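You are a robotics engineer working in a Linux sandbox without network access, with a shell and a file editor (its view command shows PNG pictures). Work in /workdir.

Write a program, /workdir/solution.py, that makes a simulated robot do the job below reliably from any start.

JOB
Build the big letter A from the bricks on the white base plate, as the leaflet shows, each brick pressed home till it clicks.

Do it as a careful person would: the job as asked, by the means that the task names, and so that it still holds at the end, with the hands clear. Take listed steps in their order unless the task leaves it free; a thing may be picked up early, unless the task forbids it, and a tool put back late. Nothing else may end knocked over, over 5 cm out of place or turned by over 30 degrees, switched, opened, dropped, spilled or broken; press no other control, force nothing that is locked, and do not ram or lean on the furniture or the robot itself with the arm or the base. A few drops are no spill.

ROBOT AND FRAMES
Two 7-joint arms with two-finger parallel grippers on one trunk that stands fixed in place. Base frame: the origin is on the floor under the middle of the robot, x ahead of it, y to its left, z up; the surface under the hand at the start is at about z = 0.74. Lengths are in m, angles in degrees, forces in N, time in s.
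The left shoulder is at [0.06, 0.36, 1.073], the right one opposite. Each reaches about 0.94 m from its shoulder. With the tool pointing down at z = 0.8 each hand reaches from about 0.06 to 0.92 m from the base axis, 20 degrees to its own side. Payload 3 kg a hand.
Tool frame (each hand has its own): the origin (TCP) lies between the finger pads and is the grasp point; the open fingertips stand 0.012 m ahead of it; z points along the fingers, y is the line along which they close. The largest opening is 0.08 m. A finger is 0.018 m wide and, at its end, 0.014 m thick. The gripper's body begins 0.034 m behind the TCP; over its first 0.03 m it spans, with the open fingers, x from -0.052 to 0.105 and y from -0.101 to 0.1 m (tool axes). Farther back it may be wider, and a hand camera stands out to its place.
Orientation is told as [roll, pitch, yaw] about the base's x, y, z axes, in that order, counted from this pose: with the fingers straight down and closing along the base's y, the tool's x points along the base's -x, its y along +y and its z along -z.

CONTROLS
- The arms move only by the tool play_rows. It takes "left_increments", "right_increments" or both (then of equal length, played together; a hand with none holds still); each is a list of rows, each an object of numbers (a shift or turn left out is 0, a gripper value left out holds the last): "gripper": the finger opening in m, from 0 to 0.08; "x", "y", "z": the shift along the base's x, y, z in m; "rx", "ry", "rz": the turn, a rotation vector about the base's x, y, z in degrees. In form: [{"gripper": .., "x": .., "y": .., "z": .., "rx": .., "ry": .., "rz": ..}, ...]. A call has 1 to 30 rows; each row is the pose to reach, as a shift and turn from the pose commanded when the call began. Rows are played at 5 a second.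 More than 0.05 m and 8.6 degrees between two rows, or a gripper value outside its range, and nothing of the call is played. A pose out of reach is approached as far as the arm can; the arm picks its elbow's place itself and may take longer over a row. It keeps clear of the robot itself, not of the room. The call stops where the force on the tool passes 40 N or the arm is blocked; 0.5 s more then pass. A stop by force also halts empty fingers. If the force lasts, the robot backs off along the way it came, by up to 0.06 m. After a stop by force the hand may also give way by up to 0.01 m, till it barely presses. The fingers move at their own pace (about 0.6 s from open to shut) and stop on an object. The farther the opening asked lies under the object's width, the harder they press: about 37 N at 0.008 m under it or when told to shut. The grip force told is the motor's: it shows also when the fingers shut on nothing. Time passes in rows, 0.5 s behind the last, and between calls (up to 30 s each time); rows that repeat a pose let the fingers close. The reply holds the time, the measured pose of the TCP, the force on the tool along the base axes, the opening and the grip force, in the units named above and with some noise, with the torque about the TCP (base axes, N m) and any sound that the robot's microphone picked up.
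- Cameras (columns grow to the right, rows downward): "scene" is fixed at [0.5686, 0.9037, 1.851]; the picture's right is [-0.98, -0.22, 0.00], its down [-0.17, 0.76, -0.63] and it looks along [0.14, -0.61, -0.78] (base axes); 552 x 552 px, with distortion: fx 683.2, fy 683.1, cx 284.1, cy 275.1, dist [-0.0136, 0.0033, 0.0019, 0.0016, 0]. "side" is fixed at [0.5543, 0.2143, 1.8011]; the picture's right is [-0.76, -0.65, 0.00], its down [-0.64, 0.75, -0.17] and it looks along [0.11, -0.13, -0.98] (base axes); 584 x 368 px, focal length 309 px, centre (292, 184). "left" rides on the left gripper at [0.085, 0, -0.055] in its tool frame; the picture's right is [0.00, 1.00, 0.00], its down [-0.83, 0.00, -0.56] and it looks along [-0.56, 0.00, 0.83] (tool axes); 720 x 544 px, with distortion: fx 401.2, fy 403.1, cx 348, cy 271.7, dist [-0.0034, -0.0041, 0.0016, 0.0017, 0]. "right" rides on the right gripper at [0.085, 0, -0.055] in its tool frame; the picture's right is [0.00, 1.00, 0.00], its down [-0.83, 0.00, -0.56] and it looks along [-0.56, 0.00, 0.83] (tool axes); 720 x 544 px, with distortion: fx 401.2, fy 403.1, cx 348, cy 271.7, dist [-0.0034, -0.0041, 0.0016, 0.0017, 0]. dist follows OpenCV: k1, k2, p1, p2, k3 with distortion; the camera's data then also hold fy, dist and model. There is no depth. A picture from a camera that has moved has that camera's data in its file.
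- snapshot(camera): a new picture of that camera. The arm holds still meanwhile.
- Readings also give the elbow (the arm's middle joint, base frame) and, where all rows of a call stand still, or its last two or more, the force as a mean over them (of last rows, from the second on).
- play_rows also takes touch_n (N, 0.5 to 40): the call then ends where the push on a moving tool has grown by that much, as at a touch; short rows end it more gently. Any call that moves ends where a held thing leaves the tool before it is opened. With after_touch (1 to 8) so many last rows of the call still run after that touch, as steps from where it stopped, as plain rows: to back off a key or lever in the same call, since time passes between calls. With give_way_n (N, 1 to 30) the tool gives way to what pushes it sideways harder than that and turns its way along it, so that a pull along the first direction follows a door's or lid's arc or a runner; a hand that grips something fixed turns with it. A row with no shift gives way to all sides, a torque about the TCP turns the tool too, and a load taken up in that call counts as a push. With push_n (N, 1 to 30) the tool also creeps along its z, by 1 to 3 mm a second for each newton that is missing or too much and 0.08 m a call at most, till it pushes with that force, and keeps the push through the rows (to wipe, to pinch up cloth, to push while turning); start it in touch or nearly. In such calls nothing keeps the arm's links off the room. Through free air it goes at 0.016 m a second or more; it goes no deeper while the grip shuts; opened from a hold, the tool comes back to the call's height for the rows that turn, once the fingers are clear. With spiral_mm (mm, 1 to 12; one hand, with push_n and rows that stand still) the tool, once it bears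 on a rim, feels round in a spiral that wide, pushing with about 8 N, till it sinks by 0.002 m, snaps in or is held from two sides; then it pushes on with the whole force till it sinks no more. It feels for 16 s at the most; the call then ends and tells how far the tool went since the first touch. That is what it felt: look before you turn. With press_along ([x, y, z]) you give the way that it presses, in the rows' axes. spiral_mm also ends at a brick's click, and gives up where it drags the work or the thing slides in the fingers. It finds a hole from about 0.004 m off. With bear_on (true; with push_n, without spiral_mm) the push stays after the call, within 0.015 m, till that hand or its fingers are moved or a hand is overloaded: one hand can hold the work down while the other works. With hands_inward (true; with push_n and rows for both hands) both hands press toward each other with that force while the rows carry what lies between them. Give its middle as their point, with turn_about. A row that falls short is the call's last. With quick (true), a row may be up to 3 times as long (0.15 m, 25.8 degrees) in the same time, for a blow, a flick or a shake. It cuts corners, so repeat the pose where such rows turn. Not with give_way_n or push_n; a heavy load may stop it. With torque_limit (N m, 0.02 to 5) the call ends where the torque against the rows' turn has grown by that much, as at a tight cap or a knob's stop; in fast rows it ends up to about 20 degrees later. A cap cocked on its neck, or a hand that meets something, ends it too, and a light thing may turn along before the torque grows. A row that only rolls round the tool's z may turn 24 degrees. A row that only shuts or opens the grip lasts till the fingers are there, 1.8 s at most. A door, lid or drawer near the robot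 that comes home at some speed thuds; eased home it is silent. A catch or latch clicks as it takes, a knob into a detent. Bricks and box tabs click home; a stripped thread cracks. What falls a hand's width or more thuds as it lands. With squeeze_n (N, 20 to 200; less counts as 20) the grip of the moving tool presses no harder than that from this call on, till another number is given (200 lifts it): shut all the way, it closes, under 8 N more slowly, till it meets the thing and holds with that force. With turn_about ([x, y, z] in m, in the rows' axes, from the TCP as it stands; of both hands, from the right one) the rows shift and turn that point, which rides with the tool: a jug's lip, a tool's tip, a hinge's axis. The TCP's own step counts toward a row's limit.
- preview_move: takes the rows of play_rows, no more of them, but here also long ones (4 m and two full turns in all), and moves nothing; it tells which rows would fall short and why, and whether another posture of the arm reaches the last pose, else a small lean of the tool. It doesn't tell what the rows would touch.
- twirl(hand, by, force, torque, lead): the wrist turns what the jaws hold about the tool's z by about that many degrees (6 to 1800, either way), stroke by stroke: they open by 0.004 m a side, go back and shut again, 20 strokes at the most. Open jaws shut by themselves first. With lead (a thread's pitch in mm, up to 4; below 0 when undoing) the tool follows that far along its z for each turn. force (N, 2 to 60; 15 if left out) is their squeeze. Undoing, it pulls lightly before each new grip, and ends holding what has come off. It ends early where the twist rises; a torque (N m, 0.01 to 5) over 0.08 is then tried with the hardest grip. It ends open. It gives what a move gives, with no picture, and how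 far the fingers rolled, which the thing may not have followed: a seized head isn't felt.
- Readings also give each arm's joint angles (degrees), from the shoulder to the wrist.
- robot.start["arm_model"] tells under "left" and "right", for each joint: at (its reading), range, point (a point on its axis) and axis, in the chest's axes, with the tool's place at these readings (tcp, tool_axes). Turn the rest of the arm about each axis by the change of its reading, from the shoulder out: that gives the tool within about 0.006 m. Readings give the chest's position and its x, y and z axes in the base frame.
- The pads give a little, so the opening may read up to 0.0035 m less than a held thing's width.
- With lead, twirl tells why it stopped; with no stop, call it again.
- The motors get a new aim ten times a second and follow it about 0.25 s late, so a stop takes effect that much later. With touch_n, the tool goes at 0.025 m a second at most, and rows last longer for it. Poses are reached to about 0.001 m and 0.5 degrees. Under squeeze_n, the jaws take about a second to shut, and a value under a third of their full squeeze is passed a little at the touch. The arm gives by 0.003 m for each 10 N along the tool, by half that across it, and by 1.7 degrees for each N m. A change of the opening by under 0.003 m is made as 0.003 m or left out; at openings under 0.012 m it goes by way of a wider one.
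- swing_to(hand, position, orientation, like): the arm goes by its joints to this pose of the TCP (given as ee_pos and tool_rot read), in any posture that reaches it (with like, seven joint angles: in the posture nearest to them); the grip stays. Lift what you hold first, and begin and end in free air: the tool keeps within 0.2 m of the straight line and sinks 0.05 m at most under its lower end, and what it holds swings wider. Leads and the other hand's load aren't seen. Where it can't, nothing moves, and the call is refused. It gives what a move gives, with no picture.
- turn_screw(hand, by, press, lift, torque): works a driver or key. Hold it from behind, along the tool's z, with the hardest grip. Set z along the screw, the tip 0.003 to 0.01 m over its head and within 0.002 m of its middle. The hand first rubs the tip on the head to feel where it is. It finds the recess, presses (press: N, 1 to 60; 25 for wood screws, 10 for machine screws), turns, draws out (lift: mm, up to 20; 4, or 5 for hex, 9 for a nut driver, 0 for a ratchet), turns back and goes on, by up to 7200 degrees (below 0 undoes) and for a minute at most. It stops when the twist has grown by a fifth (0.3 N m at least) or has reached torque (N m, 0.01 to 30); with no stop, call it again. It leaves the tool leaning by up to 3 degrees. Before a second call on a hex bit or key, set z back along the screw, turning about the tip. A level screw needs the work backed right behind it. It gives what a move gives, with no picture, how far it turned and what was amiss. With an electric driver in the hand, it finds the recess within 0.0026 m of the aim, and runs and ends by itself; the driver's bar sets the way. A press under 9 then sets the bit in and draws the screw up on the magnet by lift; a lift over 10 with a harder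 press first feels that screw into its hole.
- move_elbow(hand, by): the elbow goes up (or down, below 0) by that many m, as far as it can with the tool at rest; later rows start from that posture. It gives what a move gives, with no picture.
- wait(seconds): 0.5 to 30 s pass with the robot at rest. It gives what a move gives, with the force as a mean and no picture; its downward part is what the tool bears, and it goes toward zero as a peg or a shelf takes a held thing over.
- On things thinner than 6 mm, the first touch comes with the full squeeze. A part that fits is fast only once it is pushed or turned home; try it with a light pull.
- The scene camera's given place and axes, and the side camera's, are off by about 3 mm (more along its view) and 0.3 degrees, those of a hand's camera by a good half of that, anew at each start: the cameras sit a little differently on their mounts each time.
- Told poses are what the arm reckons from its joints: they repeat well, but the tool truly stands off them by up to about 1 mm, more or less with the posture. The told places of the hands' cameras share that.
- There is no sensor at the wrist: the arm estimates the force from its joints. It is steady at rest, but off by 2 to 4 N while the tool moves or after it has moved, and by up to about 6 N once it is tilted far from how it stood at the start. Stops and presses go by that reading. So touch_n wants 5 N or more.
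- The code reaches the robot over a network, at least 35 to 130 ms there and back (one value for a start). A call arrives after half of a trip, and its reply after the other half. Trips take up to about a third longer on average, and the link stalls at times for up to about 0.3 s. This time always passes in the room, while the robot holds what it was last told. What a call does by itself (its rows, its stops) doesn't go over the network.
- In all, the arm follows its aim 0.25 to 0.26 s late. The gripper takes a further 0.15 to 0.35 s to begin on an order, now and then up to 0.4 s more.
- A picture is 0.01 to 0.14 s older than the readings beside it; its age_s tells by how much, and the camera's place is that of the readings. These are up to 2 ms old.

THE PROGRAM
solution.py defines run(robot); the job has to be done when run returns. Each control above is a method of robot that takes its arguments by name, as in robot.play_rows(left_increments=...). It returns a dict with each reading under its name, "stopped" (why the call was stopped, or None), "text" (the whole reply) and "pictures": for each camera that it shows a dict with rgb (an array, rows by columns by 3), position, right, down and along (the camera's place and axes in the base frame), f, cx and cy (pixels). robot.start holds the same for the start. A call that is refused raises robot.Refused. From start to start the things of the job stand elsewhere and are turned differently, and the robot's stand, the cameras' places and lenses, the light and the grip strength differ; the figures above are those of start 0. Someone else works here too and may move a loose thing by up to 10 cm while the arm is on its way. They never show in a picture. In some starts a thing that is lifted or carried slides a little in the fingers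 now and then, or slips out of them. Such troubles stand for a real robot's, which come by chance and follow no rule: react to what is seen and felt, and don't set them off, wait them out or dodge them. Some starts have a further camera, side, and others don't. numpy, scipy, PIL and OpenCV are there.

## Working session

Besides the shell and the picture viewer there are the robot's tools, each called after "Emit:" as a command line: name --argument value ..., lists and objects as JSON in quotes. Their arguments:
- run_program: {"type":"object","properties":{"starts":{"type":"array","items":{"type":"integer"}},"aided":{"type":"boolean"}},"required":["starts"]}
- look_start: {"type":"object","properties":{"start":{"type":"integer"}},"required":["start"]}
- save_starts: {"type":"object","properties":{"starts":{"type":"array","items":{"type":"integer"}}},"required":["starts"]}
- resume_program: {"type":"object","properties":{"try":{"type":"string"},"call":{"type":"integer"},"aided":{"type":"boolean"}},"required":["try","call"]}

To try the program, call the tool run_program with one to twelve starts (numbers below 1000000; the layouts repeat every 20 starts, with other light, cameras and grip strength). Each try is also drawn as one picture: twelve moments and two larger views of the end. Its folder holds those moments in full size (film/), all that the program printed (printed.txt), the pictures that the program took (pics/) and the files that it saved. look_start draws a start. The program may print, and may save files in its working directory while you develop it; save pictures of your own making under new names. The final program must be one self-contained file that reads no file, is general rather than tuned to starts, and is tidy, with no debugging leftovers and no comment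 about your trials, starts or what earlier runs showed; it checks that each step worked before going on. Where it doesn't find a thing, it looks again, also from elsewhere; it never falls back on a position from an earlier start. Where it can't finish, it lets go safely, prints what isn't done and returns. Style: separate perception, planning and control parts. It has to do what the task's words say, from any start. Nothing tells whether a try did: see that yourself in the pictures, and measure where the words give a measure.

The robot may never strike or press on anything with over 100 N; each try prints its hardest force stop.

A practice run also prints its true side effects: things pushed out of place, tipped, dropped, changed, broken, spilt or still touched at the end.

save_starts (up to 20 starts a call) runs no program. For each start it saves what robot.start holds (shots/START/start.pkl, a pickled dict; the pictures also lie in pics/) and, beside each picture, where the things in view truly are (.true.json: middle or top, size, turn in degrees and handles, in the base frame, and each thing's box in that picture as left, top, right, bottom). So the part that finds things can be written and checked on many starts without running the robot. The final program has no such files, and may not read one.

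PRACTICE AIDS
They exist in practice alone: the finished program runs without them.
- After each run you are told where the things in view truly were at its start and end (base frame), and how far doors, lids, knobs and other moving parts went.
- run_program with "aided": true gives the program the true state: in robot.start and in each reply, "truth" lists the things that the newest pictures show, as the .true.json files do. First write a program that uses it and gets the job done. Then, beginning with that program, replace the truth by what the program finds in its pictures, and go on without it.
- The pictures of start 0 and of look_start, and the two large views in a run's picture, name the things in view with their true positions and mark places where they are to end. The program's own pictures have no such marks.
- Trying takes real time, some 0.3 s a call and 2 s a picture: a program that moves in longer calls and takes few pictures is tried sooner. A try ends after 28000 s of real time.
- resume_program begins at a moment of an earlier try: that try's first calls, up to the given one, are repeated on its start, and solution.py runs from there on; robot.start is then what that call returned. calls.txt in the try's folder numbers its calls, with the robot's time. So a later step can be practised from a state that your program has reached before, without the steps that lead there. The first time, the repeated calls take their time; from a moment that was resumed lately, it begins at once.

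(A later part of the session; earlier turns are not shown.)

```bash
cd /workdir && cat dev/src/40_plan.py dev/src/50_arm.py
```

```text
# ============================================================ planning

ARM_LENGTH = 0.708                      # from shoulder to wrist, with the elbow still a little bent
WRIST_BEHIND, WRIST_ASIDE = 0.207, 0.088
MOST_ROLL, MOST_TILT = 150, 56          # of the tool: from its last joint's middle, and from straight down
MOST_ACROSS = 0.27                      # how far a hand goes into the other one's half of the table
GRIP_HEIGHT = 0.0175                    # of the TCP over an upright brick's underside

Grasp = namedtuple("Grasp", "hold width cost")      # hold: the tool's pose in the brick's frame
Plan = namedtuple("Plan", "cost arm brick grasp opening goal final")    # final: the goal is in the letter


class Solids:
    """A set of boxes, packed for telling distances."""

    def __init__(self, boxes):
        self.middles = np.array([apply(T, (low + high) / 2) for T, low, high in boxes]).reshape(-1, 3)
        self.halves = np.array([(high - low) / 2 for _, low, high in boxes]).reshape(-1, 3)
        self.axes = np.array([T[:3, :3].T for T, _, _ in boxes]).reshape(-1, 3, 3)
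        self.corners = np.array([corners_of(box) for box in boxes]).reshape(-1, 3)
        self.radii = np.linalg.norm(self.halves, axis=1)

    def gaps(self, others, T=np.eye(4), most=0.03):
        """How far each box, moved by T, is from the others (by separating axes); below 0 where they overlap."""
        between = others.middles - apply(T, self.middles)[:, None]
        i, j = np.nonzero(np.linalg.norm(between, axis=-1) - self.radii[:, None] - others.radii < most)
        own, theirs = self.axes[i] @ T[:3, :3].T, others.axes[j]
        crossed = np.cross(own[:, :, None], theirs[:, None]).reshape(-1, 9, 3)
        axes = np.concatenate([own, theirs, unit(crossed + 1e-9 * Z)], 1)
        extents = sum(np.sum(np.abs(axes @ sides.transpose(0, 2, 1)) * halves[:, None], -1)
                      for sides, halves in ((own, self.halves[i]), (theirs, others.halves[j])))
        gaps = np.full(len(self.radii), most)
        np.minimum.at(gaps, i, (np.abs(np.sum(axes * between[i, j][:, None], -1)) - extents).max(1))
        return gaps


def gap(box, others):
    return Solids([box]).gaps(Solids(others))[0]


@functools.cache
def hand(opening):
    return Solids(hand_boxes(np.eye(4), opening))


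def strain(arm, tools):
    """A cost for each of an array of tool poses: 0 where the arm is at ease, infinite where it can't get there."""
    z = tools[:, :3, 2]
    back = arm.shoulder - (tools[:, :3, 3] - WRIST_BEHIND * z)
    aside = unit(back - np.sum(back * z, 1, keepdims=True) * z)
    stretch = np.linalg.norm(back - WRIST_ASIDE * aside, axis=1)
    roll = np.degrees(np.arctan2(np.sum(aside * tools[:, :3, 1], 1), np.sum(aside * tools[:, :3, 0], 1)))
    roll = np.abs(wrap(roll - arm.middle_roll))
    tilt = np.degrees(np.arccos(np.clip(-z[:, 2], -1, 1)))
    across = -arm.outward * tools[:, 1, 3]
    cost = (np.maximum(stretch - 0.675, 0) / 0.01 + np.maximum(roll - 100, 0) / 30 + tilt / 12
            + np.maximum(across - 0.08, 0) / 0.04)
    possible = (stretch < ARM_LENGTH) & (roll < MOST_ROLL) & (tilt < MOST_TILT) & (across < MOST_ACROSS)
    return np.where(possible, cost, np.inf)


@functools.cache
def grasps_of(shape, for_building):
    """The ways to hold a brick between two opposite faces. For building it is held high, from above,
    and near its middle."""
    a, b, _ = shape.high
    middle = -0.005 * shape.sloped
    along = [middle, -0.002] if shape.sloped else [0, -0.004, 0.004, -0.008, 0.008, -0.013, 0.013]
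    across, heights = [0, -0.005, 0.005], [GRIP_HEIGHT]
    angles = [0, -10, 10, -20, 20, -28, 28]
    if not for_building:
        along = [middle, -0.010, 0.002] if shape.sloped else [0, -0.008, 0.008, 0.008 - a, a - 0.008]
        heights, angles = [GRIP_HEIGHT, 0.0115, 0.0055], [base + step for base in range(0, 360, 90)
                                                           for step in (0, -18, 18, -36, 36, 45)]
    faces = [(np.eye(3), 2 * b, grid(along, [0], heights))]
    if shape is SHORT or (shape.sloped and not for_building):
        faces.append((turn(Z, 90), 2 * a, grid([0], across, [0.004] if shape.sloped else heights)))
    if not for_building:
        thickness = BRICK_H + STUD_H
        faces.append((turn(X, 90), thickness, grid([-0.008] if shape.sloped else along, across, [thickness / 2])))
    grasps = []
    for rank, (axes, width, points) in enumerate(faces):
        for point, angle, half in itertools.product(points, angles, SHORT.turns):
            hold = pose(point, axes @ turn(Y, angle) @ DOWN) @ half
            if for_building:    # the fingertips stay as high as straight ones, over the studs below
                hold = shifted(hold, (GRIP_HEIGHT - FINGERTIP - apply(hold, hand(width).corners[:16])[:, 2].min()) * Z)
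            off_middle = 0 if for_building else min(np.hypot(point[0] - middle, point[1]), 0.02)
            if hand(width).gaps(Solids([shape.box(np.eye(4))]), hold)[4:].min() > 0.003:
                grasps.append(Grasp(hold, width, 1.5 * rank + off_middle / 0.008))
    return grasps


def opening_for(tool, width, obstacles, extras):
    """The widest of the openings (so much more than the width) at which the hand is clear, or None."""
    def clear(opening):
        gaps = hand(opening).gaps(obstacles, tool, 0.005)
        return gaps[:2].min() > 0.0005 and gaps[2:].min() > 0.003

    return next((width + extra for extra in extras if clear(width + extra)), None) if clear(width) else None


def grasp_costs(arms, brick, grasps):
    """For each arm and grasp, the cost of holding a brick as it lies; infinite if the hand would meet the floor."""
    tools = brick.pose @ np.array([grasp.hold for grasp in grasps])
    lowest = (tools[:, 2, :3] @ hand(0.05).corners.T).min(1) + tools[:, 2, 3]
    return np.where(lowest > min(brick.foot, TABLE_Z + 0.006) + 0.001, [strain(arm, tools) for arm in arms], np.inf)


def transfers(arms, brick, goals, obstacles, press_point=None, limit=400):
    """The plans that take a brick to one of the goal poses in one grasp, the best first.
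    A brick that is to be built in is best held over the middle of the studs that it goes on: the press point."""
    if not goals:
        return
    final = press_point is not None
    grasps = grasps_of(brick.shape, final)
    picks = brick.pose @ np.array([grasp.hold for grasp in grasps])
    effort = [np.linalg.norm((picks - arm.pose)[:, :3] * (0.3, 0.3, 0.3, 5), axis=(1, 2)) for arm in arms]
    taking = grasp_costs(arms, brick, grasps) + effort + [grasp.cost for grasp in grasps]
    totals = taking + np.array([grasp_costs(arms, Brick(brick.kind, goal), grasps) for goal in goals])
    if final:
        grips = np.array([apply(goal, [grasp.hold[:3, 3] for grasp in grasps]) for goal in goals])
        totals += np.linalg.norm((grips - press_point)[:, None, :, :2], axis=-1) / 0.006
    openings, waiting = {}, []
    for flat in np.argsort(totals, axis=None)[:np.isfinite(totals).sum()]:
        g, a, i = np.unravel_index(flat, totals.shape)
        while waiting and waiting[0].cost <= totals[g, a, i]:
            yield waiting.pop(0)
        if i not in openings:
            openings[i] = opening_for(picks[i], grasps[i].width, obstacles, (0.024, 0.016, 0.010, 0.006))
        limit -= bool(openings[i])
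        if limit < 0:
            break
        if openings[i] and opening_for(goals[g] @ grasps[i].hold, grasps[i].width, obstacles, [0.012]):
            tight = max(0.016 - (openings[i] - grasps[i].width), 0) / 0.003
            plan = Plan(totals[g, a, i] + tight, arms[a], brick, grasps[i], openings[i], goals[g], final)
            bisect.insort(waiting, plan, key=lambda one: one.cost)
    yield from waiting


def lying_poses(shape, base, point, obstacles):
    """The poses, all round, in which a shape lies on that face at a point with room about it."""
    body = Solids([shape.box(np.eye(4))])
    poses = (shape.resting(turn(Z, yaw) @ swing(base, -Z), point) for yaw in range(0, 360, 20))
    return [T for T in poses if body.gaps(obstacles, T)[0] > 0.008]


def free_spots(scene, obstacles, near, count=12):
    """Points in the trays and on the table between them that have the most room about them."""
    corners = np.vstack([corners_of(box) for tray in scene.trays for box in rim_boxes(tray)]
                        + [corners_of(PLATE.box(scene.plate))])
    outline = ConvexHull(corners[:, :2])
    points = raster(outline.min_bound, outline.max_bound, 0.015, TABLE_Z).reshape(-1, 3)
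    points = points[np.max(points[:, :2] @ outline.equations[:, :2].T + outline.equations[:, 2], 1) < -0.035]
    room = Solids([Box(pose(point), np.zeros(3), 0.03 * Z) for point in points]).gaps(obstacles, most=0.08)
    spots = []
    for point in points[np.argsort(0.04 * np.linalg.norm(points - near, axis=1) - room)]:
        if len(spots) < count and all(np.linalg.norm(point - other) > 0.04 for other in spots):
            spots.append(np.r_[point[:2], scene.floor_at(point)])
    return spots


def lowest_face(brick):
    return min([-Z, Z, Y, -Y, X, -X], key=lambda face: brick.pose[2, :3] @ face)


def leavings(arm, goals, obstacles):
    """Those of the goal poses at which an arm can leave its brick as it holds it, the easiest first."""
    tools = np.array(goals).reshape(-1, 4, 4) @ inverse(arm.held.pose)
    costs = strain(arm, tools) + [angle_between(tool, arm.pose) / 1000 for tool in tools]
    for i in np.argsort(costs)[:np.isfinite(costs).sum()]:
        lowest = apply(tools[i], hand(WIDE_OPEN).corners)[:, 2].min()
        clear = hand(arm.opening + 0.012).gaps(obstacles, tools[i], 0.005).min() > -0.0003
        if clear and lowest > min(Brick(arm.held.kind, goals[i]).foot, TABLE_Z + TRAY_FLOOR):
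            yield goals[i]


def ways_to_put_down(arm, scene):
    """Poses at which the held brick can be left for now, upright if that is possible."""
    obstacles, brick = Solids(scene.obstacles()), arm.held.carried(arm.pose)
    spots = free_spots(scene, obstacles, brick.middle)
    for base, spot in itertools.product((-Z, lowest_face(brick)), spots):
        yield from itertools.islice(leavings(arm, lying_poses(brick.shape, base, spot, obstacles), obstacles), 2)


class Planner:
    """Finds what to do next for one place in the letter."""

    def __init__(self, arms, scene, slot):
        self.arms, self.scene, self.kind, self.goal = arms, scene, slot.kind, slot.carried(scene.plate)
        self.press_point = apply(self.goal.pose, np.vstack(supports(slot)).mean(0))

    def building(self, brick, obstacles):
        goals = [self.goal.pose @ half for half in brick.shape.turns]
        return transfers(self.arms, brick, goals, obstacles, self.press_point)

    def righting_in_place(self, brick, obstacles):
        poses = lying_poses(brick.shape, -Z, np.r_[brick.middle[:2], brick.foot], obstacles)
        return transfers(self.arms, brick, poses, obstacles)

    def laying(self, brick, base, obstacles, onward=None):
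        """The plans that lay a brick on that face at a free spot from which `onward` has a plan."""
        for spot in free_spots(self.scene, obstacles, brick.middle):
            poses = lying_poses(brick.shape, base, spot, obstacles)
            if any(transfers(self.arms, brick, poses, obstacles)):
                poses = [T for T in poses if onward is None or any(onward(Brick(brick.kind, T), obstacles))]
                yield from itertools.islice(transfers(self.arms, brick, poses, obstacles), 2)

    def plans(self):
        """The most direct ways first: build a brick in; lay it upright where it can be built in from;
        turn it part of the way; move a neighbour out of its way."""
        scene = self.scene
        on_plate = [brick for brick in scene.loose if gap(brick.box, [PLATE.box(scene.plate)]) < 0.01]
        bricks = [brick for brick in scene.loose if brick.kind == self.kind]
        bricks = {brick: Solids(scene.obstacles(brick)) for brick in [b for b in bricks if b in on_plate] or bricks}
        yield from heapq.merge(*(self.building(*entry) for entry in bricks.items()
                                 if gap(self.goal.box, [other.box for other in on_plate if other is not entry[0]]) > 0),
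                               key=lambda plan: plan.cost)
        for brick, obstacles in bricks.items():
            yield from self.laying(brick, -Z, obstacles, self.building)
        for brick, obstacles in bricks.items():
            for base in (Y, -Y, -X, X) if tilt_of(brick.pose) > 30 else ():
                yield from self.laying(brick, base, obstacles, self.righting_in_place)
        near = [other for other in scene.loose if other not in bricks
                and (other in on_plate or gap(other.box, [brick.box for brick in bricks]) < 0.025)]
        for brick in near + list(bricks):
            yield from self.laying(brick, lowest_face(brick), Solids(scene.obstacles(brick)))


def poking(rotation, point):
    """The tool's pose with that rotation at which the shut fingertips rest on a point."""
    tips = hand(0.0).corners[:16] @ rotation.T
    return pose(point - tips[tips[:, 2] < tips[:, 2].min() + 0.002].mean(0), rotation)


def glide(arm, start, goal, step=0.045):
    """Tool poses on the straight way from one to another, turning the way that the arm's last joint allows."""
    def yaw_of(T):
        easy = heading(T[:3, 3] - arm.shoulder) + arm.middle_roll
        return easy + wrap(heading((swing(T[:3, 2], -Z) @ T[:3, :3] @ DOWN)[:, 0]) - easy)

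    first, last = yaw_of(start), yaw_of(goal)
    lean = np.degrees(np.arccos(np.clip(start[:3, 2] @ goal[:3, 2], -1, 1)))
    count = int(max(distance(start, goal) / step, np.hypot(1.3 * lean, 1.2 * (last - first)) / 8.0)) + 1
    return [pose((1 - f) * start[:3, 3] + f * goal[:3, 3],
                 swing(-Z, unit((1 - f) * start[:3, 2] + f * goal[:3, 2])) @ turn(Z, first + f * (last - first)) @ DOWN)
            for f in np.arange(1, count + 1) / count]


def route(arm, start, goal, obstacles, held=None):
    """Waypoints from one tool pose to another: up, across with the hand and its load clear of all, and down."""
    points = np.vstack([hand(WIDE_OPEN).corners] + ([held.hull] if held else []))
    corners = np.vstack([np.linspace(*corners_of(box)[ends], 8) for box in obstacles for ends in ([1, 7], [3, 5])]
                        + [np.empty((0, 3))])
    height = 0.0
    for T in [start] + glide(arm, start, goal, 0.02):
        placed = apply(T, points)
        below = placed[:, 2] - T[2, 3]
        radii = np.linalg.norm(placed[:, :2] - T[:2, 3], axis=1)
        near = np.linalg.norm(corners[:, None, :2] - T[:2, 3], axis=-1) < radii + 0.03
        height = max(height, TABLE_Z + 0.03 - below.min(), np.max((corners[:, 2:] - below)[near], initial=0))
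    height += 0.012
    up, over = (shifted(T, max(height - T[2, 3], 0) * Z) for T in (start, goal))
    return [T for T, end in ((up, start), (over, goal)) if distance(T, end) > 0.002] + [goal]


def viewpoint(x, y, z=1.08, lean=20):
    return pose((x, y, z), turn(Y, lean) @ DOWN)


# ============================================================ control

STIFFNESS = 2100        # N for each metre that the tool is commanded into something
HARDEST_PRESS = 37


class Setback(Exception):
    """A step didn't work; the job looks again and makes a new plan."""


class HeldUp(Setback):
    """An arm met something, or fell short, on a way that was taken to be free."""


class Arm:
    """One arm with its gripper and camera."""

    def __init__(self, robot, side):
        self.robot, self.side = robot, side
        self.outward = 1 if side == "left" else -1
        model = robot.start["arm_model"][side]
        self.shoulder = np.add(robot.start["chest position"], np.array(model["point"][0]) @ robot.start["chest axes"])
        self.middle_roll = np.mean(model["range"][-1])
        self.mount = self.white = None
        self.held = None        # the brick in the fingers, in the tool's frame
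        self.read(robot.start)
        self.aim = self.pose    # the commanded pose, from which rows count

    def read(self, reply):
        rotation = Rotation.from_euler("xyz", reply[f"{self.side}_tool_rot"], degrees=True).as_matrix()
        self.pose = pose(reply[f"{self.side}_ee_pos"], rotation @ DOWN)
        self.opening = reply[f"{self.side}_grip_width"]
        self.force = np.array(reply[f"{self.side}_wrist_force"])
        self.wound = abs(reply[f"{self.side}_joint angles"][2]) > 45     # the elbow has wandered aside
        self.stopped = reply.get("stopped")
        self.text = reply.get("text")
        self.clicked = "click" in str(reply.get("heard"))

    def rows(self, poses, opening=None):
        grip = {} if opening is None else {"gripper": float(opening)}
        return {f"{self.side}_increments": [
            dict(zip(("x", "y", "z", "rx", "ry", "rz"), change_between(self.aim, T).tolist()), **grip) for T in poses]}

    def play(self, poses, opening=None, **options):
        """Play one call's rows, and notice if the held brick has left the fingers."""
        try:
            self.read(self.robot.play_rows(**self.rows(poses, opening), **options))
        except self.robot.Refused as refusal:
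            raise Setback(f"a move was refused: {refusal}") from refusal
        self.aim = self.pose if self.stopped else poses[-1]
        if self.stopped and not options: note("    STOP " + self.stopped[:110])
        if self.held and self.opening < 0.012:
            raise Setback(f"the {self.held.name} slipped out of the fingers")

    def move(self, *waypoints, opening=None):
        """Go through free air, lingering for a row at each corner."""
        poses = []
        for start, goal in zip((self.aim,) + waypoints, waypoints):
            poses += poses[-1:] + glide(self, start, goal)
        while poses:
            count = len(poses) if len(poses) <= 30 else min(30, len(poses) - 4)
            self.play(poses[:count], opening)
            short = distance(self.pose, self.aim)
            if short > 0.0015: note(f"    short {short*1000:.1f} {angle_between(self.pose, self.aim):.1f} " + self.text[-300:] * bool(short > 0.003))
            self.aim = blend(self.aim, self.pose, 1.0 if short > 0.003 else 0.2)
            if self.stopped or short > 0.02:
                raise HeldUp(f"the {self.side} arm was held up: {self.stopped or 'it fell short'}")
            poses = poses[count:]
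            if poses:
                poses = glide(self, self.aim, poses[0]) + poses[1:]

    def unwind(self):
        """Raise an elbow that has wandered aside, before the shoulder's joints run out."""
        if self.wound:
            with contextlib.suppress(self.robot.Refused):
                reply = self.robot.move_elbow(hand=self.side, by=0.15)
                note(f"    unwound {self.side} {reply[self.side + '_joint angles']}")
                self.read(reply)
            self.wound = False

    def can_move(self, *waypoints):
        self.unwind()
        poses = [T for start, goal in zip((self.aim,) + waypoints, waypoints) for T in glide(self, start, goal)]
        picked = np.unique(np.linspace(0, len(poses) - 1, 30).round().astype(int))
        try:
            preview = self.robot.preview_move(**self.rows([poses[i] for i in picked]))
        except self.robot.Refused:
            return False
        if "short" in preview["text"]: note("    " + preview["text"][:200])
        return f"{self.side} hand would fall short" not in preview

    def rise(self, height):
        self.move(shifted(self.aim, height * Z))

    def feel_down(self, goal, force, step):
        """Go slowly to a pose, but stop at a touch."""
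        self.play(glide(self, self.aim, goal, max(step, distance(self.aim, goal) / 28)), touch_n=force)

    def press(self, force, travel=0.0, seat=None):
        """Push straight down with that force, then ever harder till there is a click, and ease off again.
        Says whether it clicked."""
        depth = travel + force / STIFFNESS
        for _ in range(6):
            count = int(depth / 0.0018) + 1
            self.play([shifted(self.aim, -min(i / count, 1) * depth * Z) for i in range(1, count + 2)])
            note("pressed", self, seat)
            if self.clicked or self.stopped or self.force[2] > HARDEST_PRESS - 2:
                break
            depth = min(6, HARDEST_PRESS - self.force[2]) / STIFFNESS
        clicked, rest = self.clicked, shifted(self.pose, 0.0002 * Z)
        self.play([blend(self.aim, rest, 0.6), rest])
        return clicked or self.clicked

    def grip(self, opening):
        self.play([self.aim], opening)

    def release(self, opening):
        self.held = None
        self.grip(opening)

    def look(self):
        """A new picture of the hand's camera; the first one with open fingers also calibrates it."""
        picture = self.robot.snapshot(camera=self.side)["pictures"][self.side]
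        remember(self)
        if self.white is None:
            self.white = white_of(View(picture))
        if self.mount is None and self.opening > WIDE_OPEN - 0.0002:
            self.mount = mount_of(View(picture))
        view = View(picture, CAMERA_MOUNT if self.mount is None else self.mount, self.white)
        return view.without(Box(T, low - 0.0015, high + 0.0015) for T, low, high in finger_boxes(view.tool, self.opening))

    def past_load(self, view):
        """The view with the held brick as a blocker."""
        return view.without([self.held.carried(view.tool).box] if self.held else [])
```

```bash
cd /workdir && cat dev/src/60_job.py dev/src/90_debug.py; cat dev/mkresume.py
```

```text
# ============================================================ the job

LOOKOUTS = [(0.50, 0.27), (0.62, 0.20), (0.44, 0.40), (0.50, 0.0), (0.66, 0.38), (0.38, 0.14), (0.70, 0.04)]
LOOK_HEIGHT, HOVER_HEIGHT = 0.08, 0.04
ATTEMPTS = 14           # tries at one place in the letter
PRESSES = 4             # tries to seat a brick from one grasp
STUD_FORCE = 3.3        # about what it takes to press one stud home
MOST_HOLD_UPS = 5


class Impasse(Exception):
    """The job can't be finished."""


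class Builder:
    def __init__(self, robot):
        self.arms = [Arm(robot, "left"), Arm(robot, "right")]
        self.scene = Scene()
        self.hold_ups = 0

    # ---- getting about

    def park(self, arm):
        goal = pose((0.36, 0.56 * arm.outward, 1.05), swing(arm.pose[:3, 2], -Z) @ arm.pose[:3, :3])
        if np.isinf(strain(arm, goal[None])[0]):
            goal = pose(goal[:3, 3], DOWN)
        arm.move(*route(arm, arm.aim, goal, self.scene.obstacles(), arm.held))

    def make_room(self, arm, *goals):
        """Park the other hand unless it is up in the air and far enough from where this one goes."""
        other = self.arms[arm is self.arms[0]]
        clear = min(0.54, 0.42 + max(other.outward * T[1, 3] for T in goals))
        if other.outward * other.pose[1, 3] < clear or other.pose[2, 3] < 0.95:
            self.park(other)

    def way_to(self, arm, goal):
        return route(arm, arm.aim, goal, self.scene.obstacles(), arm.held)

    def travel(self, arm, goal):
        """Bring a hand somewhere over the table, with the other one out of the way."""
        self.make_room(arm, goal)
        arm.move(*self.way_to(arm, goal), opening=None if arm.held else WIDE_OPEN)

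    def views(self, near=None):
        """Pictures from one place after another: first about a point, then all over the table."""
        places = [(arm, viewpoint(x, arm.outward * y)) for x, y in LOOKOUTS for arm in self.arms]
        if near is not None:
            arm = self.arms[int(near[1] < 0)]
            places = [(arm, viewpoint(np.clip(near[0] + dx, 0.35, 0.7), near[1] + dy, 1.04, 10))
                      for dx, dy in ((-0.06, 0), (0.02, 0.08), (0.02, -0.08))] + places
        for arm, place in places:
            self.make_room(arm, place)
            if arm.can_move(*self.way_to(arm, place)):
                self.travel(arm, place)
                note(f"    view {arm.side} {np.round(place[:3, 3], 2)} missing {[k.colour + k.shape.name for k in self.scene.missing()]}")
                yield arm.past_load(arm.look())

    def survey(self, enough, near=None):
        """Look at the table till enough is known; says whether it is."""
        views = self.views(near)
        while not enough() and (view := next(views, None)):
            self.scene.see_trays(view)
            self.scene.see_build(view, anywhere=True)
            self.scene.see_bricks(view)
        return enough()

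    def search(self, kind, near=None):
        """Look for a brick that isn't where it was, at last also as one that may have fallen over."""
        scene, looks = self.scene, itertools.count()

        def found():
            if next(looks) == 2:
                scene.tumbled.add(kind)
            return scene.surplus(kind) == 0

        self.survey(found, near)

    # ---- taking a brick

    def choose(self, slot):
        """The best plan for a place in the letter that the arm can truly follow, or None."""
        for plan in itertools.islice(Planner(self.arms, self.scene, slot).plans(), 30):
            arm, hold = plan.arm, plan.grasp.hold
            pick, obstacles = plan.brick.pose @ hold, self.scene.obstacles(plan.brick)
            onward = route(arm, pick, plan.goal @ hold, obstacles, Brick(plan.brick.kind, inverse(hold)))
            self.make_room(arm, pick, onward[-1])
            if arm.can_move(*route(arm, arm.aim, pick, obstacles), *onward):
                return plan
            note(f"    preview refused {arm.side} {describe(plan)}")
        return None

    def approach(self, slot):
        """Bring the open hand just over a brick, looking on the way; returns the plan for it as last seen."""
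        scene, stage, aim = self.scene, 0, None
        for _ in range(8):
            plan = self.choose(slot)
            if plan is None:
                scene.felt, scene.loose = [], [brick for brick in scene.loose if brick.kind != slot.kind]
                self.search(slot.kind)
                raise Setback(f"no way was found to take a {slot.name}")
            arm, pick = plan.arm, plan.brick.pose @ plan.grasp.hold
            as_aimed = (stage and plan.brick in scene.fresh and arm is aim[0] and angle_between(pick, aim[1]) < 30
                        and distance(pick, aim[1]) < (0.03 if stage == 1 else 0.015))
            if stage and not as_aimed:
                note(f"    not as aimed at stage {stage}: fresh {plan.brick in scene.fresh} {distance(pick, aim[1]):.3f} {angle_between(pick, aim[1]):.0f}")
            stage, aim = stage + 1 if as_aimed else 1, (arm, pick)
            if stage == 3:
                return plan
            if stage == 1:
                self.travel(arm, pick @ pose((0.02, 0, -LOOK_HEIGHT)))
            else:
                arm.move(shifted(pick, 0.032 * Z), opening=max(plan.opening, 0.06))
            before = scene.surplus(plan.brick.kind)
            scene.see_bricks(arm.look())
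            if scene.surplus(plan.brick.kind) < before:
                note("    target gone")
                self.search(plan.brick.kind, plan.brick.middle)
                stage = 0
        raise Setback(f"no {slot.name} could be seen well enough")

    def pick(self, plan):
        arm, brick = plan.arm, plan.brick
        tool = brick.pose @ plan.grasp.hold
        arm.move(shifted(tool, 0.028 * Z), opening=plan.opening)
        if abs(arm.opening - plan.opening) > 0.002:
            arm.grip(plan.opening)
        arm.feel_down(tool, 8, 0.005)
        if arm.pose[2, 3] - tool[2, 3] > 0.003:
            self.scene.felt += under_fingertips(arm.pose, arm.opening)
            raise Setback(f"the fingers met something over the {brick.name}")
        arm.grip(0.0)
        if abs(arm.opening + 0.001 - plan.grasp.width) > 0.003:
            note(f"    opening {arm.opening}")
            arm.release(plan.opening)
            arm.rise(0.04)
            raise Setback(f"the fingers didn't close on the {brick.name} as planned")
        self.scene.loose.remove(brick)
        self.scene.felt = []
        held = brick.carried(inverse(arm.pose))
        arm.held = held.carried(pose(-held.middle[1] * Y))

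    def measure_held(self, arm, view):
        """Update the held brick's pose from a picture; returns by how far it had slid."""
        held = fit_held(view, arm.held)
        if held is None:
            raise Setback(f"the {arm.held.name} can't be made out in the fingers")
        slid = np.linalg.norm(held.hull - arm.held.hull, axis=1).max()
        if slid > 0.0015:
            note(f"    SLID {slid * 1000:.1f} {np.round(1000 * (held.middle - arm.held.middle), 1)} {np.round(rotvec(held.pose[:3, :3] @ arm.held.pose[:3, :3].T), 1)}")
        arm.held = held
        return slid

    # ---- leaving a brick

    def lay_down(self, arm, goal):
        """Set the held brick down at a pose and let it go."""
        self.travel(arm, shifted(goal @ inverse(arm.held.pose), 0.03 * Z))
        arm.held = fit_held(arm.look(), arm.held) or arm.held
        tool = goal @ inverse(arm.held.pose)
        arm.move(shifted(tool, 0.01 * Z))
        arm.feel_down(shifted(tool, -0.004 * Z), 5, 0.002)
        note("laid", arm, tool)
        self.let_go(arm)

    def let_go(self, arm):
        laid = arm.held.carried(arm.pose)
        self.scene.loose.append(laid)
        if tilt_of(laid.pose) > 10:
            self.scene.tumbled.add(laid.kind)
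        arm.release(arm.opening + 0.013)
        arm.rise(0.04)

    def put_down(self, arm):
        """Free a hand of its brick."""
        for goal in ways_to_put_down(arm, self.scene):
            self.make_room(arm, goal)
            if arm.can_move(*self.way_to(arm, goal @ inverse(arm.held.pose))):
                return self.lay_down(arm, goal)
        raise Setback(f"no place was found to leave the {arm.held.name}")

    def seat_pose(self, arm, slot):
        """The tool's pose at which the held brick sits in its place."""
        goals = [slot.carried(self.scene.plate).pose @ half for half in slot.shape.turns]
        for goal in leavings(arm, goals, Solids(self.scene.obstacles())):
            seat = goal @ inverse(arm.held.pose)
            if angle_between(seat, arm.pose) < 5 or arm.can_move(*self.way_to(arm, seat)):
                return seat
        raise Setback(f"the {slot.name} can't be built in as it is held")

    def hover(self, arm, slot):
        """Hold the brick over its place and measure both in one picture; says whether the plate was seen."""
        seat = self.seat_pose(arm, slot)
        aside = 0.045 * seat[:3, 1] * np.sign(seat[:3, 1] @ (arm.shoulder - seat[:3, 3])) * (slot.shape.high[0] > 0.03)
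        self.travel(arm, shifted(seat, HOVER_HEIGHT * Z + aside))
        view = arm.look()
        self.measure_held(arm, view)
        before = self.scene.plate
        fit = self.scene.see_build(arm.past_load(view))
        note(f"    hover {fit and round(fit.share(), 2)} {fit and fit.hit.sum()} plate moved {np.round((self.scene.plate - before)[:3, 3] * 1000, 1)} {angle_between(before, self.scene.plate):.1f}")
        return bool(fit)

    def find_plate(self):
        scene, before = self.scene, self.scene.plate
        if not self.survey(lambda: scene.plate is not before, before[:3, 3]):
            raise Setback("the plate can't be found")

    def set_on(self, arm, slot):
        """Lower the held brick onto its studs and press; says whether it clicked."""
        seat = self.seat_pose(arm, slot)
        spare = 0.0015 * slot.carried(self.scene.plate).pose[:3, 0] * slot.shape.sloped
        arm.move(shifted(seat, 0.028 * Z + spare), shifted(seat, 0.008 * Z + spare))
        view = arm.look()
        misfit("ready", self, arm, slot, view, seat)
        self.measure_held(arm, view)
        fit = fit_build(arm.past_load(view), self.scene.built, self.scene.plate, 0.002, 1.0)
        if fit:
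            self.scene.plate = blend(self.scene.plate, fit.pose, 0.7)
        seat = self.seat_pose(arm, slot)
        arm.move(shifted(seat, 0.006 * Z))
        arm.feel_down(shifted(seat, -0.003 * Z), 6, 0.001)
        note("touch", arm, seat)
        clicked = arm.clicked or arm.press(min(STUD_FORCE * len(np.vstack(supports(slot))), 28), 0.001, seat)
        note("eased", arm, seat)
        misfit("after", self, arm, slot, arm.look(), seat)
        return clicked

    def is_caught(self, arm):
        """Try an unclicked brick with a small lift: it is on its studs unless the model is seen to stay behind."""
        level, plate = arm.aim, self.scene.plate
        arm.rise(0.007)
        view = arm.look()
        arm.held = fit_held(view, arm.held) or arm.held
        fit = fit_build(arm.past_load(view), self.scene.built, plate)
        note(f"    caught? {fit and round(fit.share(), 2)} {fit and np.round((fit.pose - plate)[:3, 3] * 1000, 1)}")
        if fit and abs(fit.pose[2, 3] - plate[2, 3]) < 0.002:
            return False
        arm.feel_down(shifted(level, -0.004 * Z), 6, 0.001)
        return True

    def press_on_top(self, arm, slot):
        """Press a brick that sits on its studs with the shut fingertips, over each support in turn."""
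        place, rotation = slot.carried(self.scene.plate).pose, arm.aim[:3, :3]
        points = [apply(place, (studs[:, 0].mean() - 0.005 * slot.shape.sloped, 0, BRICK_H + STUD_H))
                  for studs in supports(slot)]
        arm.grip(0.0)
        for point in points * 3 if len(points) > 1 else points * 2:
            tool = poking(rotation, point)
            arm.move(shifted(tool, 0.02 * Z), shifted(tool, 0.007 * Z))
            arm.feel_down(shifted(tool, -0.008 * Z), 6, 0.001)
            clicked = arm.clicked or arm.press(22, 0, tool)
            arm.rise(0.02)
            if clicked:
                return True
        return False

    def build_in(self, arm, slot):
        """Press the held brick into its place and make sure that it is there."""
        for _ in range(PRESSES):
            if not self.hover(arm, slot):
                self.find_plate()
                continue
            clicked = self.set_on(arm, slot)
            if clicked or self.is_caught(arm):
                laid = arm.held.carried(arm.pose)
                arm.release(arm.opening + 0.013)
                arm.rise(0.05)
                if clicked or self.press_on_top(arm, slot):
                    return self.scene.built.append(slot)
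                self.scene.loose.append(laid)
                break
        raise Setback(f"the {slot.name} didn't click home")

    def confirm(self, arm, slot):
        """See the new brick in its place, from elsewhere if need be; else find where it has got to."""
        scene = self.scene
        views = itertools.chain([arm.look()], itertools.islice(self.views(scene.plate[:3, 3]), 5))
        if not any(scene.shows_newest(view) for view in views):
            scene.built.remove(slot)
            self.search(slot.kind, scene.plate[:3, 3])
            if scene.surplus(slot.kind) < 0:
                raise Impasse(f"a {slot.name} clicked, but isn't seen in its place")
            raise Setback(f"the {slot.name} came off again")

    # ---- the whole

    def recover(self):
        """Get both hands empty, and find a brick that has fallen."""
        for arm in self.arms:
            if arm.held and arm.opening < 0.012:
                kind, arm.held = arm.held.kind, None
                note(f"    lost at {np.round(arm.pose[:3, 3], 3)}")
                self.scene.tumbled.add(kind)
                self.search(kind, arm.pose[:3, 3])
                note("    found " + str([(np.round(b.middle, 3), np.round(b.pose[2, :3], 2)) for b in self.scene.loose if b.kind == kind]))
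            elif arm.held:
                self.put_down(arm)

    def back_off(self):
        """After a hold-up: both hands up and aside, and a new look at the table."""
        self.hold_ups += 1
        if self.hold_ups > MOST_HOLD_UPS:
            raise Impasse("the arms keep being held up")
        self.withdraw()
        looks = itertools.count()
        self.survey(lambda: next(looks) >= 2)

    def withdraw(self):
        for arm in sorted(self.arms, key=lambda arm: -arm.pose[2, 3]):
            with contextlib.suppress(Setback):
                arm.rise(np.clip(1.0 - arm.pose[2, 3], 0.01, 0.1))
                arm.unwind()
                self.park(arm)

    def persist(self, step):
        """Repeat a step till it says that it is done, putting things in order after each setback."""
        trouble = None
        for _ in range(ATTEMPTS):
            try:
                if isinstance(trouble, HeldUp):
                    self.back_off()
                trouble = None
                self.recover()
                if step():
                    return
            except Setback as setback:
                print(f"Setback: {setback}.")
                note(f"SETBACK {setback}")
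                trouble = setback
        raise Impasse(trouble or "no way was found to go on")

    def take_stock(self):
        scene = self.scene
        self.survey(lambda: scene.plate is not None and len(scene.trays) > 1 and not scene.missing())
        if scene.plate is None:
            raise Setback("the plate can't be found")
        return True

    def work_on(self, slot):
        """Build a brick into a place of the letter, or else move one as a step towards that; says which."""
        if slot in self.scene.built:
            self.confirm(min(self.arms, key=lambda arm: distance(arm.pose, self.scene.plate)), slot)
            return True
        plan = self.approach(slot)
        note(f"{slot.name}: {describe(plan)}")
        self.pick(plan)
        if plan.final:
            self.build_in(plan.arm, slot)
        else:
            self.lay_down(plan.arm, plan.goal)
        return False

    def build(self):
        try:
            self.persist(self.take_stock)
            for slot in LETTER:
                self.persist(functools.partial(self.work_on, slot))
        except Impasse as impasse:
            print(f"Giving up: {impasse}.")
            with contextlib.suppress(Impasse):
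                self.persist(lambda: True)
        self.withdraw()
        left = [slot.name for slot in LETTER if slot not in self.scene.built]
        print(f"Not built in: {', '.join(left)}." if left else "The letter A is built; each brick clicked home.")


def run(robot):
    Builder(robot).build()


def jot(*things):
    import os
    if os.path.exists("solution.py") and not os.path.exists("dev"):
        print(*things, file=open("notes.txt", "a"))
    else:
        print(*things)


def note(text, arm=None, seat=None):
    if arm is None:
        return jot(f"[{CALLS[0]}]", text)
    jot("    %-18s" % text, np.round((arm.pose - seat)[:3, 3] * 1000, 1), np.round(rotvec(arm.pose[:3, :3] @ seat[:3, :3].T), 1),
          arm.force, "CLICK" * arm.clicked, "stop" * bool(arm.stopped))


def describe(plan):
    pick, leave = plan.brick.pose @ plan.grasp.hold, plan.goal @ plan.grasp.hold
    lean = lambda T: np.degrees(np.arccos(-T[2, 2]))
    return (f"{plan.arm.side} {'BUILD' if plan.final else 'LAY'} cost {plan.cost:.1f} open {plan.opening:.3f} hold {np.round(plan.grasp.hold[:3, 3] * 1000)} "
            f"from {np.round(pick[:3, 3], 3)} tilt {lean(pick):.0f} to {np.round(leave[:3, 3], 3)} tilt {lean(leave):.0f}" + ("" if plan.final else f" up {np.round(plan.goal[2, :3])}"))


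def misfit(tag, builder, arm, slot, view, seat):
    """Where the picture puts the true seat relative to the aimed one, in tool axes."""
    held = fit_held(view, arm.held)
    fit = fit_build(arm.past_load(view), builder.scene.built, builder.scene.plate)
    if held is None or fit is None:
        return jot(f"    {tag}: held {bool(held)} build {bool(fit)}")
    goal = slot.carried(fit.pose).pose
    now = min([goal @ half @ inverse(held.pose) for half in slot.shape.turns], key=lambda T: angle_between(T, seat))
    base = seat if tag == "ready" else view.tool
    jot(f"    {tag}: seen seat - {'aimed' if tag == 'ready' else 'tool'} (tool axes)", np.round(1000 * (now - base)[:3, 3] @ seat[:3, :3], 2),
          np.round(change_between(base, now)[3:] @ seat[:3, :3], 2), f"hits {fit.hit.sum()} {fit.share():.2f}")


def log(name, *things):
    import os
    if os.path.exists("solution.py") and not os.path.exists("dev"):
        print(*things, file=open(name + ".txt", "a"))


LOOKS, CALLS = [], [0]


def remember(arm):
    import pickle, sys
    scene = BUILDER.scene
    LOOKS.append(dict(side=arm.side, by=sys._getframe(2).f_code.co_name, mount=arm.mount, white=arm.white, opening=arm.opening, call=CALLS[0],
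                      held=arm.held and (KINDS.index(arm.held.kind), arm.held.pose), plate=scene.plate, built=len(scene.built), trays=scene.trays,
                      loose=[(KINDS.index(b.kind), b.pose) for b in scene.loose], tumbled=[KINDS.index(k) for k in scene.tumbled]))
    pickle.dump(LOOKS, open("looks.pkl", "wb"))


class Counted:
    def __init__(self, robot):
        self.robot = robot

    def __getattr__(self, name):
        if name in ("play_rows", "snapshot", "preview_move", "swing_to", "wait", "move_elbow"):
            CALLS[0] += 1
        return getattr(self.robot, name)


def run(robot):
    global BUILDER
    BUILDER = Builder(Counted(robot))
    BUILDER.build()
"""mkresume.py RUN CALL [script]: solution.py = lib + the program's state at the picture of that call + script (default: carry on)."""
from util import *
import base64
run,call=sys.argv[1],int(sys.argv[2])
L=looks(run); e=[x for x in L if x['call']<=call][-1]
cal={s:next(((x['mount'],x['white']) for x in L[::-1] if x['side']==s),(None,None)) for s in('left','right')}
blob=base64.b64encode(pickle.dumps((e,cal))).decode()
script=open(sys.argv[3]).read() if len(sys.argv)>3 else "def carry_on(robot, b, arm, slot):\n    b.build()\n"
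open('/workdir/solution.py','w').write(open('/workdir/dev/lib.py').read()+f'''

def run(robot):
    global BUILDER
    import pickle, base64
    e, cal = pickle.loads(base64.b64decode("{blob}"))
    CALLS[0] = {call}
    if "arm_model" not in robot.start:
        robot.start["arm_model"] = {pickle.load(open('/workdir/shots/0/start.pkl','rb'))['arm_model']!r}
    BUILDER = b = Builder(Counted(robot))
    sc = b.scene
    sc.plate, sc.built, sc.trays = e["plate"], LETTER[:e["built"]], e["trays"]
    sc.loose, sc.tumbled = [Brick(KINDS[k], T) for k, T in e["loose"]], {{KINDS[k] for k in e["tumbled"]}}
    for arm in b.arms:
        arm.mount, arm.white = cal[arm.side]
    arm = b.arms[e["side"] == "right"]
    arm.held = e["held"] and Brick(KINDS[e["held"][0]], e["held"][1])
    carry_on(b.arms[0].robot, b, arm, LETTER[min(e["built"], 15)])

'''+script)
print(e['call'],e['by'],e['built'])
```

```bash
cd /workdir; ls runs | tail -30; cat dev/util.py
```

```text
007_start15
008_start10
009_start10
010_start10
011_start10
012_start10
013_start10
014_start10
015_start10
016_start10
017_start10
018_start14
018_start15
018_start21
018_start30
019_start15
020_start15
021_start40
021_start41
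021_start42
021_start43
021_start44
021_start45
021_start46
021_start47
021_start48
021_start49
021_start52
021_start56
022_start52
import sys,json,pickle,glob,os
sys.path.insert(0,'/workdir/dev')
from lib import *
np.set_printoptions(precision=2,suppress=True,linewidth=200)
def loadpic(path):
    p=json.load(open(path.replace('.png','.json'))); p['rgb']=cv2.imread(path)[:,:,::-1].copy(); return p
def shape_of(name):
    return PLATE if 'plate' in name else SLOPE if 'sloped' in name else SHORT if 'three' in name else MIDDLE if 'six' in name else LONG
def truth_pose(t):
    return flat_pose(t['centre'][0],t['centre'][1],t['foot_top_z'][0],t['yaw'])
def draw(view,fits,f=2,crop=None):
    im=cv2.resize(np.clip(view.rgb[:,:,::-1],0,255).astype(np.uint8),None,fx=f,fy=f,interpolation=cv2.INTER_CUBIC)
    for fit in fits:
        uv=(view.project(apply(fit.pose,fit.edges.points))+0.5)*f-0.5
        for p,h in zip(uv,fit.hit): cv2.circle(im,tuple(np.round(p*16).astype(int)),16,(0,255,0) if h else (255,0,255),-1,cv2.LINE_AA,4)
    if crop: im=im[crop[1]*f:crop[3]*f,crop[0]*f:crop[2]*f]
    return im
def show(T): return np.r_[T[:3,3]*1000,Rotation.from_matrix(T[:3,:3]).as_euler('xyz',degrees=True)]
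def tile(ims,n,w=None):
    if w: ims=[cv2.resize(i,(w,int(w*i.shape[0]/i.shape[1])),interpolation=cv2.INTER_AREA) for i in ims]
    H=max(i.shape[0] for i in ims);W=max(i.shape[1] for i in ims)
    ims=[cv2.copyMakeBorder(i,0,H-i.shape[0],0,W-i.shape[1],0) for i in ims]
    while len(ims)%n: ims.append(ims[0]*0)
    return np.vstack([np.hstack(ims[i:i+n]) for i in range(0,len(ims),n)])
def kind_of(name): return Kind(name.split()[0],shape_of(name))
def mkview(pic,w=0.08,cal=None):
    if cal is None:
        v=View(pic); o=mount_of(v); cal=(o if o is not None else CAMERA_MOUNT,white_of(v))
    v=View(pic,*cal); v.blockers=[Box(T,l-.002,h+.002) for T,l,h in finger_boxes(v.tool,w)]
    return v
def drawb(view,bricks,f=1):
    im=cv2.resize(np.clip(view.rgb[:,:,::-1],0,255).astype(np.uint8),None,fx=f,fy=f,interpolation=cv2.INTER_CUBIC)
    for b in bricks:
        e=Assembly(b.shape).edges(view,b.pose)
        for p in (view.project(apply(b.pose,e.points))+0.5)*f-0.5: cv2.circle(im,tuple(np.round(p*16).astype(int)),12,(0,255,0),-1,cv2.LINE_AA,4)
    return im
def looks(run):
    """(entry, view, scene, held) for each picture that a run took."""
    L=pickle.load(open(f'/workdir/runs/{run}/looks.pkl','rb'))
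    P=sorted(f for f in glob.glob(f'/workdir/runs/{run}/pics/*.png') if not os.path.basename(f).startswith('000_'))
    assert len(L)==len(P),(len(L),len(P))
    for i,(e,f) in enumerate(zip(L,P)):
        e['file']=f; e['i']=i
        later=[x for x in L[i:] if x['side']==e['side']]
        e['mount']=next((x['mount'] for x in later if x['mount'] is not None),CAMERA_MOUNT)
        e['white']=next((x['white'] for x in later if x['white'] is not None),np.ones(3))
    return L
def state(e):
    v=View(loadpic(e['file']),e['mount'],e['white'])
    v=v.without(Box(T,l-.0015,h+.0015) for T,l,h in finger_boxes(v.tool,e['opening']))
    sc=Scene(); sc.plate=e['plate']; sc.built=LETTER[:e['built']]; sc.trays=e['trays']; sc.loose=[Brick(KINDS[k],T) for k,T in e['loose']]; sc.tumbled={KINDS[k] for k in e['tumbled']}
    held=e['held'] and Brick(KINDS[e['held'][0]],e['held'][1])
    return v,sc,held
def heldfit(v,held):
    h=fit_held(v,held) or held
    return h,refine(v,Assembly(h.shape),v.tool@h.pose,[.003]*3+[2]*3,(2,2))
```

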